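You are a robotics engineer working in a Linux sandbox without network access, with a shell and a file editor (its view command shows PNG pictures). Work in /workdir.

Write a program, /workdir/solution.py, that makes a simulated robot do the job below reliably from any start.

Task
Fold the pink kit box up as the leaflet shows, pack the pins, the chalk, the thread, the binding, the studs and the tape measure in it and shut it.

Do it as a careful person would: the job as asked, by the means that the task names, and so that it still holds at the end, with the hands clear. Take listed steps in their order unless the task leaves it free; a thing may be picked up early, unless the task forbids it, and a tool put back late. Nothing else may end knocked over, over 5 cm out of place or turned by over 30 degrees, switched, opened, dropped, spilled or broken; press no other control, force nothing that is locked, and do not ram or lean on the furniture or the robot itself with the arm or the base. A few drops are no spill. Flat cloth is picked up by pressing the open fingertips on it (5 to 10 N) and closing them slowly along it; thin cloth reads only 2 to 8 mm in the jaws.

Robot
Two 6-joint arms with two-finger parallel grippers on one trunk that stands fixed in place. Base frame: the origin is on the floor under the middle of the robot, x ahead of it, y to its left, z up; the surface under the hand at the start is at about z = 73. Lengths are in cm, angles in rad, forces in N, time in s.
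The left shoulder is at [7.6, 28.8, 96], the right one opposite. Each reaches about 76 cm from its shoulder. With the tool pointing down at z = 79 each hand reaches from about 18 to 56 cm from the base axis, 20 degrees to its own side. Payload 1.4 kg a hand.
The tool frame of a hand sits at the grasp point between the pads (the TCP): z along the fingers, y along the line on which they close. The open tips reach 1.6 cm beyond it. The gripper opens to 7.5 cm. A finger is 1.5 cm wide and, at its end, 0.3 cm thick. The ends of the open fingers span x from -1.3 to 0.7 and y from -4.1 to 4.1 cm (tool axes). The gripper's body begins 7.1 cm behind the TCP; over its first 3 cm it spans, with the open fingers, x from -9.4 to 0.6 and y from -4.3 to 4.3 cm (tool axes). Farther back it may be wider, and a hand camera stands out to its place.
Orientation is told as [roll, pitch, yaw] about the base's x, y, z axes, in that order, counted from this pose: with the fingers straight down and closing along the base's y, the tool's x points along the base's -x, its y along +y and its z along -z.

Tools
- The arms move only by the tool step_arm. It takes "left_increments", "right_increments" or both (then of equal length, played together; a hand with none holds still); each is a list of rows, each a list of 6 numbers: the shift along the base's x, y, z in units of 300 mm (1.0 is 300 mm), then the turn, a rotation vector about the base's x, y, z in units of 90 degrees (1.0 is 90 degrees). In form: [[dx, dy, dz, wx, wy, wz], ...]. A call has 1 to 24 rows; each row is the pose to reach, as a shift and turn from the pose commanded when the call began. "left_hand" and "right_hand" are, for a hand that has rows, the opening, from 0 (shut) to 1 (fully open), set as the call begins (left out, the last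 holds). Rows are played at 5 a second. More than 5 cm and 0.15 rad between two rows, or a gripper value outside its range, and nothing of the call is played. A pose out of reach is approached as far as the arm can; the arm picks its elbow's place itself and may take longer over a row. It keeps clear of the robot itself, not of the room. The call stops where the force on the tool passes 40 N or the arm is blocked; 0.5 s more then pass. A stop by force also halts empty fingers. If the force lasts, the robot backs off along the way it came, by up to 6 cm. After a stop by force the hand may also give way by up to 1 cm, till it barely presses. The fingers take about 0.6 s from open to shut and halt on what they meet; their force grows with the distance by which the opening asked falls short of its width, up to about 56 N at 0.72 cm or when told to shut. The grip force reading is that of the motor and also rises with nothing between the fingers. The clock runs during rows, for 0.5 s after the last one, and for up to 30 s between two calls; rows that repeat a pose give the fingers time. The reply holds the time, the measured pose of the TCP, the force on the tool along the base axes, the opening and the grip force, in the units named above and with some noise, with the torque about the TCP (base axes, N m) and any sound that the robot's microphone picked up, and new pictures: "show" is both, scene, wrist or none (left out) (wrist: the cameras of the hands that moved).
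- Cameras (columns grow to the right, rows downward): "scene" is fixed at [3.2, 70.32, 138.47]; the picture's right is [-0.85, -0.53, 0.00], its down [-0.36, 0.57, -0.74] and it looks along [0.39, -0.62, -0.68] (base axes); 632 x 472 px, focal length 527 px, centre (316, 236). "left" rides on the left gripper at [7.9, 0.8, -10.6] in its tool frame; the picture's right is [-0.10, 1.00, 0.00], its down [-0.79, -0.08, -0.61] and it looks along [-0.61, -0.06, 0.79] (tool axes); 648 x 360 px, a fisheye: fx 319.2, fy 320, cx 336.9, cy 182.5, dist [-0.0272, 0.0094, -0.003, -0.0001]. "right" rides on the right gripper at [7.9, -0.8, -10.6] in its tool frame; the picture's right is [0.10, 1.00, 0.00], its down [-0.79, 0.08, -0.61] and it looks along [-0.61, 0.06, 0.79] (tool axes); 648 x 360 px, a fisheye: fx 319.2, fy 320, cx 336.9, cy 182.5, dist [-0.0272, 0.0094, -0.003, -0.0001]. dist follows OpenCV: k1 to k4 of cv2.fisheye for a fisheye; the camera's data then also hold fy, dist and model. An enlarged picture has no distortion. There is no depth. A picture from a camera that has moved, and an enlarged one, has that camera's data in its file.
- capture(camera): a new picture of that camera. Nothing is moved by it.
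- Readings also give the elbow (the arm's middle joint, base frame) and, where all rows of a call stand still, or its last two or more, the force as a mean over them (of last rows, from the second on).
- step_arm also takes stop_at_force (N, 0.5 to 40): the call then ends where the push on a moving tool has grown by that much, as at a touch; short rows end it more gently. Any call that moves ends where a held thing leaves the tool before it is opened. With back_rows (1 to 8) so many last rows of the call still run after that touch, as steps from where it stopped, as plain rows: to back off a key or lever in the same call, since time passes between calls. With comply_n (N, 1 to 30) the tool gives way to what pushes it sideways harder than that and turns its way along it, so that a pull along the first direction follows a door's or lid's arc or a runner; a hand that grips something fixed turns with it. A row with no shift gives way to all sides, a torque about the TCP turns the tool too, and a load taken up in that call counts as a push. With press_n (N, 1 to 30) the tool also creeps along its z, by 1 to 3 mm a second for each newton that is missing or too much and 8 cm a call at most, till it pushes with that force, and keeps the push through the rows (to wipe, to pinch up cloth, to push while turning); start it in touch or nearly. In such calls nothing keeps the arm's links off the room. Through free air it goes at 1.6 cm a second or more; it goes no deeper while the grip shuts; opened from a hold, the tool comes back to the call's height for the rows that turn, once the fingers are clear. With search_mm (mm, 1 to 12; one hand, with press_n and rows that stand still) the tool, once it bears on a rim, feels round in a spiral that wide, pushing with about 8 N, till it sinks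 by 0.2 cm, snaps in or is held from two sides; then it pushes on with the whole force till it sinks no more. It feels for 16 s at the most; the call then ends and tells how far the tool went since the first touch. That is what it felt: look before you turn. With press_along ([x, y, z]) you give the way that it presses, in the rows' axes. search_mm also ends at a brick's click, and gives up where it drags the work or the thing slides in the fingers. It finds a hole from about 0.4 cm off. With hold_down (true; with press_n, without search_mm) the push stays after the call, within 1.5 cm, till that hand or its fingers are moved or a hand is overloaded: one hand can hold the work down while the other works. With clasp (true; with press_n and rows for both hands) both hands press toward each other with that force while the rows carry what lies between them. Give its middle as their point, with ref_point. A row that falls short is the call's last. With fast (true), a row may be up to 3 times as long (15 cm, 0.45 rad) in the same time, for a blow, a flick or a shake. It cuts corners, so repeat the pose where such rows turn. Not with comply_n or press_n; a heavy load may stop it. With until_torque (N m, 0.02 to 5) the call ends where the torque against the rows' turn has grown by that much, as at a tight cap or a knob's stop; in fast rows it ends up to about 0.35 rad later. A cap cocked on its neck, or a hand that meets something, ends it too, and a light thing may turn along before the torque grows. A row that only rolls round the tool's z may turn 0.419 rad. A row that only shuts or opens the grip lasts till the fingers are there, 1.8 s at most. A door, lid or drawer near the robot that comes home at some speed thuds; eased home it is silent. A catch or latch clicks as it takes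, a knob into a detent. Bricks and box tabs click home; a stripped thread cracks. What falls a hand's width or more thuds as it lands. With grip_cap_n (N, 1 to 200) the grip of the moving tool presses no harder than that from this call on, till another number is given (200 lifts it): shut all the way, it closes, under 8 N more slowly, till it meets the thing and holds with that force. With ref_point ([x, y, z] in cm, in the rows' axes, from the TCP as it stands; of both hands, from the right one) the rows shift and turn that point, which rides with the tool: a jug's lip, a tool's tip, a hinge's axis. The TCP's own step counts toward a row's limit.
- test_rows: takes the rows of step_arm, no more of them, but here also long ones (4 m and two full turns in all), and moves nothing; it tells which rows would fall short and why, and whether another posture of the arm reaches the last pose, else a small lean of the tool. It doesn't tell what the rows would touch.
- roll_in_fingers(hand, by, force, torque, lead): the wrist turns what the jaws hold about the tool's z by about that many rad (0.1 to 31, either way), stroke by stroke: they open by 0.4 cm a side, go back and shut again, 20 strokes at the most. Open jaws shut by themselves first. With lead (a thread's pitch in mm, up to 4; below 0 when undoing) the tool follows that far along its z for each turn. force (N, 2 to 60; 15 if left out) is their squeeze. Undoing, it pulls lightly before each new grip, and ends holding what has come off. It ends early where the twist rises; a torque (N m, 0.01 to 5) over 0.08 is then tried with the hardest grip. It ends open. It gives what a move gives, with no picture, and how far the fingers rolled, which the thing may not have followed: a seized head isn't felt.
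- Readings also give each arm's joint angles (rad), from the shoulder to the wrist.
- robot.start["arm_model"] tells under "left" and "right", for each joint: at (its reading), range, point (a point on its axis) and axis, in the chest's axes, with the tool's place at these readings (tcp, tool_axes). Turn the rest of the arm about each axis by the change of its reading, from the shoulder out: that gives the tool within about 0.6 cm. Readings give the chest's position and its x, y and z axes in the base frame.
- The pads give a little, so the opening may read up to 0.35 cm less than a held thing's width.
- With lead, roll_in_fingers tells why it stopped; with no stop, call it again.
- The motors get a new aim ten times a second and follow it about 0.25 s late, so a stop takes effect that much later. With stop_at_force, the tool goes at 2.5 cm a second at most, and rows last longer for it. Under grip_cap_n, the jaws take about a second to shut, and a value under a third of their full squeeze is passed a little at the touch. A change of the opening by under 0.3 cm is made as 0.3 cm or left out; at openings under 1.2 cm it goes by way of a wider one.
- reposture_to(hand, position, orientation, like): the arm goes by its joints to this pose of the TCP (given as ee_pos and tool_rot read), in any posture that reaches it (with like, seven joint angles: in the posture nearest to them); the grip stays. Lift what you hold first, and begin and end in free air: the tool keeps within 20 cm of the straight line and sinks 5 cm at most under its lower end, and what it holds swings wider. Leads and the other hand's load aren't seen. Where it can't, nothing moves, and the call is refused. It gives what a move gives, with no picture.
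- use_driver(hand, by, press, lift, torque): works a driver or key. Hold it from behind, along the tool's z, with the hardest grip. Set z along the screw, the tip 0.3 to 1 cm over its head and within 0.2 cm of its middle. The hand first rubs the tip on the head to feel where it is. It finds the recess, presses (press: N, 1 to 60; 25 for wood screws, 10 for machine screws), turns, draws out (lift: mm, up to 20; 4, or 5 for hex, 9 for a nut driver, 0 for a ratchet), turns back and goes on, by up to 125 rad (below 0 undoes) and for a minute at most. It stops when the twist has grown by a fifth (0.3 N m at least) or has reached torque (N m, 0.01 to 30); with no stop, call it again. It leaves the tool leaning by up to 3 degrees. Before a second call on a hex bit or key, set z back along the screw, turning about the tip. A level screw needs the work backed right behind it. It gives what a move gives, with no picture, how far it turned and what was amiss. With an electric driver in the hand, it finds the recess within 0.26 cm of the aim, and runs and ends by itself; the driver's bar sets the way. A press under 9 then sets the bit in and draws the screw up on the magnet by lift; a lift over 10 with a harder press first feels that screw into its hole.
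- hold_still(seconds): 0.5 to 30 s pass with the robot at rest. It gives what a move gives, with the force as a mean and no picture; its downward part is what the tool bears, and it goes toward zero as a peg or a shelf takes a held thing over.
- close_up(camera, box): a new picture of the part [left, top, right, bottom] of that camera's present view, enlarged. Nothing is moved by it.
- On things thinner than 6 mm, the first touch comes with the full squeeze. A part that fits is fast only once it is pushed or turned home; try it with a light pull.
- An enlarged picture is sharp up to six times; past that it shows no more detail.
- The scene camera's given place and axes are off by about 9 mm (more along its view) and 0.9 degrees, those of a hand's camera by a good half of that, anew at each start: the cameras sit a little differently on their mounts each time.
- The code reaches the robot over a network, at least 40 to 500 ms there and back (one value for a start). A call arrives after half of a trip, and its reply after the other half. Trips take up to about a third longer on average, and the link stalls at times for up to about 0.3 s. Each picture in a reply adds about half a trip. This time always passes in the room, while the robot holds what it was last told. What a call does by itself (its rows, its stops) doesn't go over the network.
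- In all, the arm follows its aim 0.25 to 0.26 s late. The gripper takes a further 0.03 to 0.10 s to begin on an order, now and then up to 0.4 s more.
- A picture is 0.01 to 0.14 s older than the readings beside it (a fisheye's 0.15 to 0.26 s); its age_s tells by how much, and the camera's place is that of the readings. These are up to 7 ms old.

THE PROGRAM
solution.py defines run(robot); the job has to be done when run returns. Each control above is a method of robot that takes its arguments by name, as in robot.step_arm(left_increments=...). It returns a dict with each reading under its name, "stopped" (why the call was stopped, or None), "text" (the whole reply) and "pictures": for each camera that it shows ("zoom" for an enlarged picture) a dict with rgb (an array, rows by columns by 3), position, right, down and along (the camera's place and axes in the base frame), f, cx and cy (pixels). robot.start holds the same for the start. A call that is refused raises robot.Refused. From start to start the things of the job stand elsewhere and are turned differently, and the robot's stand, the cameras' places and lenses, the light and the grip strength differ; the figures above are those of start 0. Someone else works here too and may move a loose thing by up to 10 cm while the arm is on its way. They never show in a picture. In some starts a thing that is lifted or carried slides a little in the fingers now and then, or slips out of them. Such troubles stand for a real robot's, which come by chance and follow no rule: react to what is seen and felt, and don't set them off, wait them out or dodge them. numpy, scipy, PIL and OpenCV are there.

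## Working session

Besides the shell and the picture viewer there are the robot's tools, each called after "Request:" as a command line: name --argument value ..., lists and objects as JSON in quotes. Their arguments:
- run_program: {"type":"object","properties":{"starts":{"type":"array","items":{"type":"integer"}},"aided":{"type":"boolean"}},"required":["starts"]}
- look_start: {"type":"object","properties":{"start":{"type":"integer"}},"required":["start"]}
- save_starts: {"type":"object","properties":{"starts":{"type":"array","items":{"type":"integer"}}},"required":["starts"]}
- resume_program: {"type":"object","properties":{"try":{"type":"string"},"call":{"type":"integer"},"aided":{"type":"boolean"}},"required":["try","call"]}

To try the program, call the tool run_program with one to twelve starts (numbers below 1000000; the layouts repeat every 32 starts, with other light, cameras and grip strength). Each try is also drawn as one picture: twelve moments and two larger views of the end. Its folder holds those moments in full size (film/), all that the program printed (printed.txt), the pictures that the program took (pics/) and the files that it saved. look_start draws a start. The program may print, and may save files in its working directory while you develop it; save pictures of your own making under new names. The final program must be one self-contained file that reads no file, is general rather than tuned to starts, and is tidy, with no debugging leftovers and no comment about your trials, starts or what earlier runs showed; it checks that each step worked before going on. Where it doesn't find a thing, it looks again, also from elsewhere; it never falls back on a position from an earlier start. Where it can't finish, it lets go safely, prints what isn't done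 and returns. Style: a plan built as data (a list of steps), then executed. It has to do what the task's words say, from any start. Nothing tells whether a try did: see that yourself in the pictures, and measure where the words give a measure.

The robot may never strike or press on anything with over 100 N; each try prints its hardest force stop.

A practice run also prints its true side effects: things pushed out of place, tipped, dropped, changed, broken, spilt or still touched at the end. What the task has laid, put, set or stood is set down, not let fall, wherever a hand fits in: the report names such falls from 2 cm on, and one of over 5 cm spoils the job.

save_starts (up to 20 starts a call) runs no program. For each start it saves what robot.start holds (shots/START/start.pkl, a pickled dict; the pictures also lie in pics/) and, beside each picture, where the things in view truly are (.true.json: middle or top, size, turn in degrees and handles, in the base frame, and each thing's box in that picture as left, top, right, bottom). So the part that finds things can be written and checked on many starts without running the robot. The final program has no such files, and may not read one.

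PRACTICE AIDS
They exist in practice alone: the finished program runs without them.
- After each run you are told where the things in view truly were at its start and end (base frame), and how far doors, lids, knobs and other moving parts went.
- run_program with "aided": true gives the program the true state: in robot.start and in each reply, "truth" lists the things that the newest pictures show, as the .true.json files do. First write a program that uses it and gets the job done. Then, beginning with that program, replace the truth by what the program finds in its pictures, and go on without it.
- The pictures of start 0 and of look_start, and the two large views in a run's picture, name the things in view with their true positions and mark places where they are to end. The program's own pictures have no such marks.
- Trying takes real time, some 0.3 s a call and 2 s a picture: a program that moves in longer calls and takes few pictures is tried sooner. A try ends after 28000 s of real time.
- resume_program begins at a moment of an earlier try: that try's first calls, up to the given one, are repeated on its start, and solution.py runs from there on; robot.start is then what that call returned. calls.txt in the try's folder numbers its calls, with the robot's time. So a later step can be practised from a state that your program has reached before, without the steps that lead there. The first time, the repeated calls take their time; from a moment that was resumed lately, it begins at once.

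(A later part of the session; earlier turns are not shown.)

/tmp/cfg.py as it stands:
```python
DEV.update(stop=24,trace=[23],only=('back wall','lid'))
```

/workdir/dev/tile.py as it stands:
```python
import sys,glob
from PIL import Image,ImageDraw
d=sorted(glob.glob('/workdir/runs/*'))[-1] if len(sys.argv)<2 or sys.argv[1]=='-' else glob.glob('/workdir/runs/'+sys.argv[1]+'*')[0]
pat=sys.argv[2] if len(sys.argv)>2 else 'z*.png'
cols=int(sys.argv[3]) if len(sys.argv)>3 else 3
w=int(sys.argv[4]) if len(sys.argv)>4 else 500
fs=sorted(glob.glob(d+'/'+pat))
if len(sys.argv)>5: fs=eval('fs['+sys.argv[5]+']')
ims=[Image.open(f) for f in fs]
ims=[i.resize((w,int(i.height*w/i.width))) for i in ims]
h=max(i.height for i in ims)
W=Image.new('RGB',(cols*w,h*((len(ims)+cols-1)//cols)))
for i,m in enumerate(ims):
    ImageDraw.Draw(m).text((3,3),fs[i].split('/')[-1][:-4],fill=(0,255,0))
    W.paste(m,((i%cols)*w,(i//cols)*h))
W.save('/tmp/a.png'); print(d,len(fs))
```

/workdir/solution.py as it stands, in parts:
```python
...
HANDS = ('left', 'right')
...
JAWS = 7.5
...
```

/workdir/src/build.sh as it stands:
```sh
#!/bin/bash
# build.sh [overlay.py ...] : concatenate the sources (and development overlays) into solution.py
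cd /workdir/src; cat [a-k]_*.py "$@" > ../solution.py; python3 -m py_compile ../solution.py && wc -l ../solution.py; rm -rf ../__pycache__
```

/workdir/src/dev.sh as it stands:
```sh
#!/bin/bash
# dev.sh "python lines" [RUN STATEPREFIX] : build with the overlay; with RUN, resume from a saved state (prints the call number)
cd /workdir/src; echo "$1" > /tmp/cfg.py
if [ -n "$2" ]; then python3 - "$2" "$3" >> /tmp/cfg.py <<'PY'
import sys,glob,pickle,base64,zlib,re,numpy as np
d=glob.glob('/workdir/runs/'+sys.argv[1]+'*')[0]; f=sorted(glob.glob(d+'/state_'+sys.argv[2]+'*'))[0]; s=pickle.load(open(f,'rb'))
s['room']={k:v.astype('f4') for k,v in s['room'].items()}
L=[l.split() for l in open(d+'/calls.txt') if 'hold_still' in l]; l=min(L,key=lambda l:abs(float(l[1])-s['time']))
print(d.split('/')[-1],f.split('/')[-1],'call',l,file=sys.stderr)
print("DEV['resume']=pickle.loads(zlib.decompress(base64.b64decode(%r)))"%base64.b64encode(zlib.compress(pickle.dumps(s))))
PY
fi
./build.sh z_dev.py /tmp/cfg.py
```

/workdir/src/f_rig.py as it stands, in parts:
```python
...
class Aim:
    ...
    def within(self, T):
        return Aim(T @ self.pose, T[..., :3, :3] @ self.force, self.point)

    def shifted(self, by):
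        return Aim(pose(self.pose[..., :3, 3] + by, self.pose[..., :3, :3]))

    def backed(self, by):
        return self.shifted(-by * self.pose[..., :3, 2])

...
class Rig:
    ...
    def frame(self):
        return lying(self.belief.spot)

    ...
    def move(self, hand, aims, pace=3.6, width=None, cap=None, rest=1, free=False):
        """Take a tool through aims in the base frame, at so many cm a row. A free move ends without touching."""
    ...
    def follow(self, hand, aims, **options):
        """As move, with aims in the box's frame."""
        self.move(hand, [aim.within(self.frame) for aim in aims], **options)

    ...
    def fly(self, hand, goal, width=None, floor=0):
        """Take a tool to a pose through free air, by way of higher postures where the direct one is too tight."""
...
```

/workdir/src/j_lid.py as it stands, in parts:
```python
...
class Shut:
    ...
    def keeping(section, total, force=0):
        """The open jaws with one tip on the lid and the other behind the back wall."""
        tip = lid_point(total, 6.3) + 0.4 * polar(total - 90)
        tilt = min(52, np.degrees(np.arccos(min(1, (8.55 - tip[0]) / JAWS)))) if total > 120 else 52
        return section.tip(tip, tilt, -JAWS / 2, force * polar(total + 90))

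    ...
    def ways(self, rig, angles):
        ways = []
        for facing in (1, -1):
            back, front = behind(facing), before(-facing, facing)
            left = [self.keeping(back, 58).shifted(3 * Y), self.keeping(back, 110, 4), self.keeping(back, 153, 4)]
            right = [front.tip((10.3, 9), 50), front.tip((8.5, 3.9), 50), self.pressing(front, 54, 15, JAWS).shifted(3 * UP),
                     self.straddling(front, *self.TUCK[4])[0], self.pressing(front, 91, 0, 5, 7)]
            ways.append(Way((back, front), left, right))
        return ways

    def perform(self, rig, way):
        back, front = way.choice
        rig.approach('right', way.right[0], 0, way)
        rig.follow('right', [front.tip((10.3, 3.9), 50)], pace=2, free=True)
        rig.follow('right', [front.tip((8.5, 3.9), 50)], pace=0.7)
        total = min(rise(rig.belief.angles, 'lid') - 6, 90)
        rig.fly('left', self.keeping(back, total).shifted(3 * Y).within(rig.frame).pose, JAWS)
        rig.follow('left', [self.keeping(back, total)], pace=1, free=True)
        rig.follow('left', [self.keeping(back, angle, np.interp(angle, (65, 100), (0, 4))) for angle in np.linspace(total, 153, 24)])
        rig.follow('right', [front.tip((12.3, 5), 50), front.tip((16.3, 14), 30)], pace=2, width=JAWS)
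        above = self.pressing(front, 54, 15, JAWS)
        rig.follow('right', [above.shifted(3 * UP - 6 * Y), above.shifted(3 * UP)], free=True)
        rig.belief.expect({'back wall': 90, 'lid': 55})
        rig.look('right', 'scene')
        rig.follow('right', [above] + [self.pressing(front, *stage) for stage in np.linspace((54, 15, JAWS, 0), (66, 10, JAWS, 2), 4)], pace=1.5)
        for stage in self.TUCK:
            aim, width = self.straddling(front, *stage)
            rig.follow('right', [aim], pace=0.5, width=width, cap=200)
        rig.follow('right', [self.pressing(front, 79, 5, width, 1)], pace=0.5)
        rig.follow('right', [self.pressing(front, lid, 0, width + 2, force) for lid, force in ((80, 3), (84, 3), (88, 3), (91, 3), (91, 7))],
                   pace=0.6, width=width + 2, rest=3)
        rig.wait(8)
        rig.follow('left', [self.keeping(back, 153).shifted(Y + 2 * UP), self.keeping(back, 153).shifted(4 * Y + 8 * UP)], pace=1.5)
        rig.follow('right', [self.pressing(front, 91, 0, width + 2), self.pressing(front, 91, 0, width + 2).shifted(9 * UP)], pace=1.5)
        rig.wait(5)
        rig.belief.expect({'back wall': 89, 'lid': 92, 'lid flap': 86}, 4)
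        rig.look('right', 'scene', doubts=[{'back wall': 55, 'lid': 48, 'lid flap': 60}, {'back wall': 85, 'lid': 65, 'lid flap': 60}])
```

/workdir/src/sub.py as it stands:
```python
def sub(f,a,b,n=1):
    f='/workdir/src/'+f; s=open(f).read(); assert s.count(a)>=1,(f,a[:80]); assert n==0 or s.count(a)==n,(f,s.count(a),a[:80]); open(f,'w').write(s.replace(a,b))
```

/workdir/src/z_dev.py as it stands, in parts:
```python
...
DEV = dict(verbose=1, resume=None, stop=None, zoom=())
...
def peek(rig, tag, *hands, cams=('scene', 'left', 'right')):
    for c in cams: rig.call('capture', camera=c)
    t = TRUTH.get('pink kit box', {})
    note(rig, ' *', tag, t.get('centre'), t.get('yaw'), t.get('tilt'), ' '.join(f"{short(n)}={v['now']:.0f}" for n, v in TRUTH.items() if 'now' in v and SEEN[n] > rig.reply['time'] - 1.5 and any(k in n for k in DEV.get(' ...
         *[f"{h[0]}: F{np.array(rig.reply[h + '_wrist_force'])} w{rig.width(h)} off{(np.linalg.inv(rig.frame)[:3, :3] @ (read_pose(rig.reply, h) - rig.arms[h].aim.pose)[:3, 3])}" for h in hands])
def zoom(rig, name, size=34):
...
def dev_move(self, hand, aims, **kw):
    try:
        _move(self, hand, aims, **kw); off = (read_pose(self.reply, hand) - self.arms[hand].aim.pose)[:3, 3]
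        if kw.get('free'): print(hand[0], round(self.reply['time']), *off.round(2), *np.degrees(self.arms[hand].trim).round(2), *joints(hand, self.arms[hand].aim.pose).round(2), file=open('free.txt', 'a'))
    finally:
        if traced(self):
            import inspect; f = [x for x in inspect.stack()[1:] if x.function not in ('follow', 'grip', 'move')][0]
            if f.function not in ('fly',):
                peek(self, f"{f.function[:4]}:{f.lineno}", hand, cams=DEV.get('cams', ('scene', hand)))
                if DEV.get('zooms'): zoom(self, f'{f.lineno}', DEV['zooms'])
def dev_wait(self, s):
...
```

```bash
cd /workdir; ./det; python3 dev/tile.py - 'z*.png' 4 380
```

```text
/workdir/runs/072_start28
1760 == 24 shutting the lid ([0, 0], 1, 0) 2.0
1766 see r 0.97 (32,12,0) e[-0.7 -0.2 0.3]
1768 * perf:1944 [32.8, 12.3, 73.1] 0.0 0 lf=58 r: F[0. 0.9 0.7] w0.0 off[0. -0. 0.1]
1770 * perf:1945 [32.8, 12.3, 73.1] 0.0 0 lf=58 r: F[-0.8 -1.7 1.5] w0.0 off[0.1 0.1 -0.1]
While shutting the lid: no free way for the left arm
1772 * retr:2094 [32.8, 12.3, 73.1] 0.0 0 l: F[0.1 -0.9 -0.7] w3.0 off[0.2 0.2 1.2]
1774 * retr:2094 [32.9, 13.4, 73.1] 1.0 0 r: F[-2. -1.5 1.7] w3.0 off[0.2 0.1 -0.1]
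1777 * retr:2096 [32.9, 13.4, 73.1] 1.0 0 lf=58 r: F[-0.6 0.1 -2.1] w3.0 off[0.2 0.2 -0.3]
1782 see slr 0.99 (32,13,1) e[-0.7 -0.4 0.1] l=14/12
stopped
cpu 2
/workdir/runs/072_start28 5
```

View /tmp/a.png

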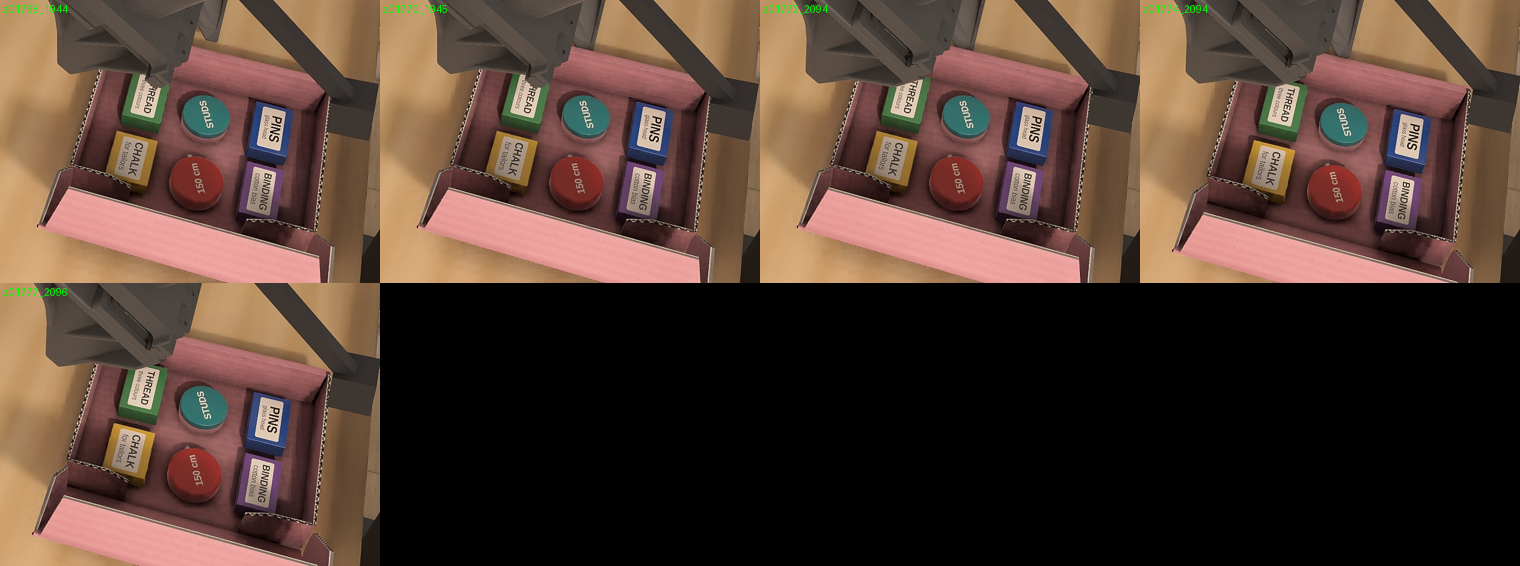

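```bash
cd /workdir/src; python3 - <<'E'
import sys; sys.path.insert(0,'/workdir/src')
from sub import sub
sub('j_lid.py',"left = [self.keeping(back, 58).shifted(3 * Y), ","left = [self.keeping(back, 50).backed(12), self.keeping(back, 50), ")
sub('j_lid.py',"""        rig.fly('left', self.keeping(back, total).shifted(3 * Y).within(rig.frame).pose, JAWS)
        rig.follow('left', [self.keeping(back, total)], pace=1, free=True)
""","""        rig.fly('left', self.keeping(back, total).backed(12).within(rig.frame).pose, JAWS)
        rig.follow('left', [self.keeping(back, total)], pace=1.5)
""")
sub('j_lid.py',"""            rig.follow('right', [aim], pace=0.5, width=width, cap=200)
""","""            rig.follow('right', [aim], pace=0.5, width=width, cap=200, free=stage[0] < 70)
            rig.move('left', [], free=stage[0] < 70)
""")
sub('z_dev.py',"peek(self, f\"{f.function[:4]}:{f.lineno}\", hand,","peek(self, f\"{f.function[:4]}:{f.lineno}\", *DEV.get('hands', [hand]),")
sub('z_dev.py',"t.get('centre'), t.get('yaw'), t.get('tilt'),","np.round((np.linalg.inv(rig.frame) @ [*t['centre'], 1])[:2], 1), t.get('yaw'), t.get('tilt') or '',")
sub('z_dev.py',"F{np.array(rig.reply[h + '_wrist_force'])} w","F{(rig.frame[:3, :3].T @ rig.reply[h + '_wrist_force']).round().astype(int)} w")
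sub('z_dev.py',"if DEV.get('zooms'):","if DEV.get('zooms') and hand in DEV.get('zoomhand', HANDS):")
E
cd /workdir; src/dev.sh "DEV.update(once=1,trace=[24],only=('back wall','lid'),cams=('scene','left','right'),zooms=36,hands=HANDS,zoomhand=['right'])" 071 24
```

```text
2285 ../solution.py071_start28 state_24_1758.6.pkl call ['827', '1758.6', 's', 'hold_still']
```

Request:
resume_program --try "071_start28" --call 827 --aided true

```text
start 28: the program ran to its end; ended at 1911 s after 65 calls; force stops 0; side effects: none; picture: runs/073_start28/film.png
truly, at the start (base frame, cm): pink kit box middle [32.7, 8.0, 73.1], turned -87.0 degrees; pins middle [40.3, -15.1, 74.8], turned -32.0 degrees; pink kit box inside top [32.9, 8.1, 73.3], turned -87.0 degrees; chalk middle [42.8, -28.0, 74.7], turned -42.0 degrees; thread middle [29.7, -29.7, 74.8], turned -28.0 degrees; binding middle [37.5, -35.3, 74.8], turned -39.0 degrees; studs middle [48.1, -20.7, 74.8], turned -36.0 degrees; tape measure middle [35.2, -22.5, 74.8], turned -36.0 degrees; pink kit box front wall middle [22.2, 7.4, 73.1], turned to -0.0 degrees (shut 90.0, open 0.0); pink kit box right front ear middle [22.8, -5.6, 73.1], turned to -0.0 degrees (shut 90.0, open 0.0); small work board middle [38.9, -25.2, 73.4], turned -36.0 degrees; pink kit box right side middle [33.5, -5.0, 73.1], turned to 0.0 degrees (shut 90.0, open 0.0); pink kit box wall top middle [19.4, 7.3, 73.1], turned to -0.0 degrees (shut 90.0, open 0.0); pink kit box inner wall middle [16.7, 7.1, 73.1], turned to -0.0 degrees (shut 90.0, open 0.0); pink kit box back wall middle [43.3, 8.7, 73.1], turned to -0.0 degrees (shut 90.0, open 0.0); pink kit box right back ear middle [44.0, -4.4, 73.1], turned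 to 0.0 degrees (shut 90.0, open 0.0)
truly, at the end (base frame, cm): pink kit box middle [20.5, 6.2, 73.1], turned -75.0 degrees; pins middle [15.9, 11.0, 74.2], turned 17.0 degrees; pink kit box inside top [20.7, 6.3, 73.3], turned -75.0 degrees; chalk middle [25.9, 1.4, 74.1], turned 16.0 degrees; thread middle [19.6, -0.6, 74.2], turned 17.0 degrees; binding middle [22.2, 13.0, 74.2], turned 16.0 degrees; studs middle [18.2, 5.0, 74.2], turned -138.0 degrees; tape measure middle [24.2, 7.2, 74.2], turned -138.0 degrees; pink kit box left lid wing middle [37.7, 21.4, 76.4], turned to 92.9 degrees (shut 90.0, open 0.0); small work board middle [38.9, -25.2, 73.4], turned -36.0 degrees; pink kit box lid flap middle [48.3, 13.8, 77.6], turned to 58.4 degrees (shut 90.0, open 0.0); pink kit box lid middle [40.3, 11.6, 74.5], turned to 8.0 degrees (shut 90.0, open 0.0); pink kit box left back ear middle [26.1, 15.9, 75.5], turned to 87.4 degrees (shut 90.0, open 0.0); pink kit box left side middle [17.7, 16.4, 75.6], turned to 91.3 degrees (shut 90.0, open 0.0); pink kit box back wall middle [30.7, 9.0, 73.2], turned to 1.3 degrees (shut 90.0, open 0.0); pink kit box right lid wing middle [43.0, 1.9, 76.4], turned to 93.5 degrees (shut 90.0, open 0.0)
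truly, parts that move: pink kit box front wall turns from 90 (shut) to 0 (open) degrees: -0 at the start, -0 to 89.5 on the way, 89.5 at the end; pink kit box right front ear turns from 90 (shut) to 0 (open) degrees: -0 at the start, -0 to -0 on the way, -0 at the end; pink kit box right side turns from 90 (shut) to 0 (open) degrees: 0 at the start, 0 to 90.4 on the way, 90.3 at the end; pink kit box wall top turns from 90 (shut) to 0 (open) degrees: -0 at the start, -0 to 79.8 on the way, 79.7 at the end; pink kit box inner wall turns from 90 (shut) to 0 (open) degrees: -0 at the start, -0 to 99.3 on the way, 99.3 at the end; pink kit box back wall turns from 90 (shut) to 0 (open) degrees: -0 at the start, -0 to 45.1 on the way, 1.3 at the end; pink kit box right back ear turns from 90 (shut) to 0 (open) degrees: 0 at the start, 0 to 90 on the way, 90 at the end; pink kit box lid flap turns from 90 (shut) to 0 (open) degrees: 57.8 at the start, 57.8 to 100.3 on the way, 58.4 at the end
While shutting the lid: the box is not to be made out
While shutting the lid: the box is not to be made out
While shutting the lid: the box has moved out of reach
While shutting the lid: the box is not to be made out
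Not done: shutting the lid
cpu 78
```

```bash
cd /workdir; ./det; python3 dev/tile.py - 'z*.png' 4 380 '2:14'
```

```text
/workdir/runs/073_start28
1760 slide ('right side', 0) [32.1 12.1 -359.5] [36.1 12.1 -347.5]
1777 see l 0.00 (32,12,0) e[10.5 16.4 45.5] bw=42/21 l=16/10 lf=57/96
While shutting the lid: the box is not to be made out
1788 see slr 0.67 (34,3,108) e[12.5 7.4 154.4] lf=57/58
1796 slide ('right side', 0) [34.2 3.3 108.4] [38.2 9.3 12.4]
1803 see l 0.24 !l0/19 !ls2/29 !lbe0/15 !lw0/23 (34,3,108) e[15.5 16.3 142.4] bw=40/7 l=17/8 lf=57/68
While shutting the lid: the box is not to be made out
1823 see slr 0.98 (28,-0,146) e[9.5 12.6 179.7] l=17/8 lf=57/58
1829 slide ('left side', 0) [28.2 -0.4 145.7] [36.2 9.6 13.7]
1840 see l 0.67 MENDED !bw3/14 !ls0/15 !rbe0/17 (28,-3,56) e[9. 10. 90.4] fw=86/90? bw=39/9 l=33/8 rs=57/90 rfe=81/90? rw=4/94
While shutting the lid: the box has moved out of reach
1861 see slr 0.84 !bw3/11 (27,-3,56) e[8.7 10.2 90.4] l=33/8 rs=57/90 rw=4/94
1863 slide ('right side', 0) [27.4 -2.8 56.4] [37.4 9.2 14.4]
1870 see l 0.71 !bw6/20 !ls0/29 !lbe4/14 (27,-3,56) e[8.6 10.3 90.5] bw=39/9 l=34/8 ls=86/89? lbe=99/88 rs=56/90 rw=5/94
1892 see ls 0.00 (37,9,14) e[16.9 3. 89.4] bw=39/1 l=34/8 lbe=99/87 rs=56/90 rw=5/94
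While shutting the lid: the box is not to be made out
1902 see slr 0.61 !rs0/20 (33,9,11) e[12.2 3.2 86.4] fw=102/90? bw=41/1 l=24/8 lbe=100/87 rs=56/90 rw=1/94
1910 see slr 0.57 !fw4/14 !ls6/26 !rs12/39 (36,10,11) e[15.5 4. 85.8] bw=43/1 l=21/8 ls=95/91 lbe=101/87 rs=66/90 rw=5/94
Not done: shutting the lid
cpu 78Traceback (most recent call last):
  File "/workdir/dev/tile.py", line 11, in <module>
    h=max(i.height for i in ims)
ValueError: max() iterable argument is empty
```

View /tmp/a.png

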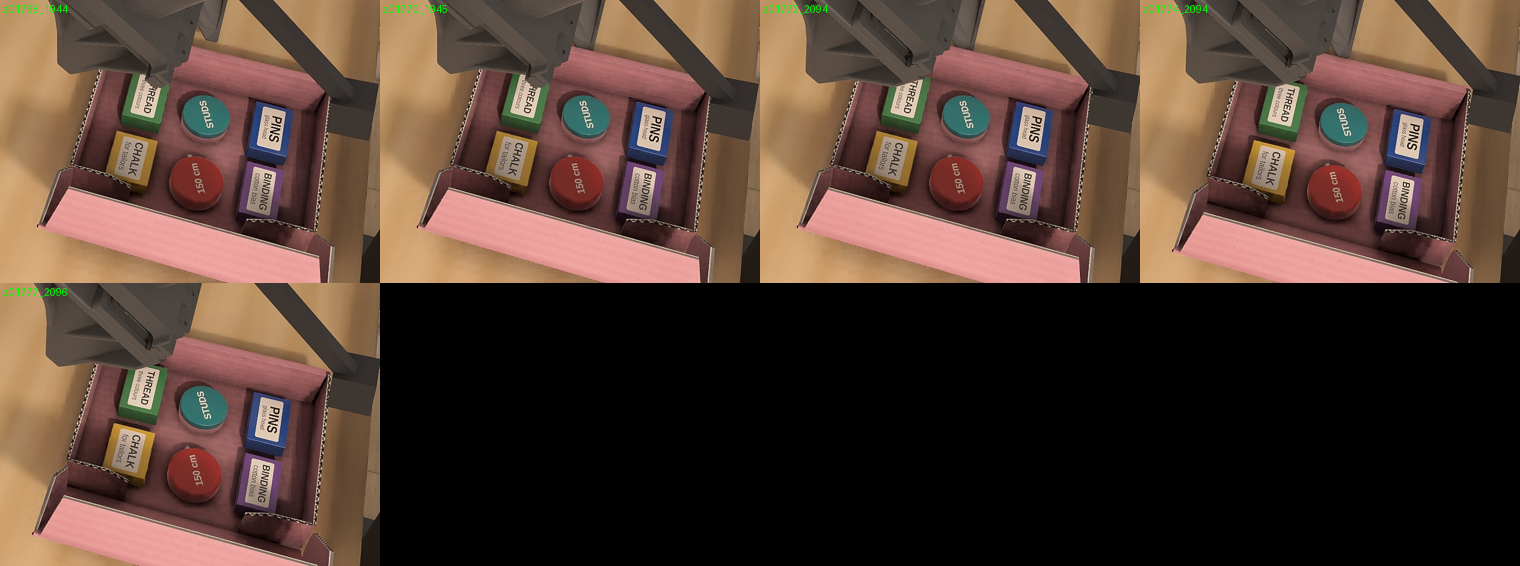

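```bash
cd /workdir; ls; wc -l src/*.py
```

```text
det
dev
geo.py
ortho.py
pics
pv
runs
shots
solution.py
src
start0
   227 src/a_base.py
   135 src/b_box.py
   117 src/c_eye.py
   223 src/d_belief.py
   150 src/e_room.py
   220 src/f_rig.py
   366 src/g_site.py
   296 src/h_steps.py
    74 src/i_pack.py
   160 src/j_lid.py
   202 src/k_plan.py
     2 src/sub.py
    18 src/t_cal.py
    44 src/t_cal2.py
    12 src/t_col.py
    40 src/t_fing.py
    16 src/t_itc.py
    11 src/t_kin.py
    26 src/t_look.py
    23 src/t_plan.py
    28 src/t_room.py
    16 src/t_state.py
   113 src/z_dev.py
  2519 total
```

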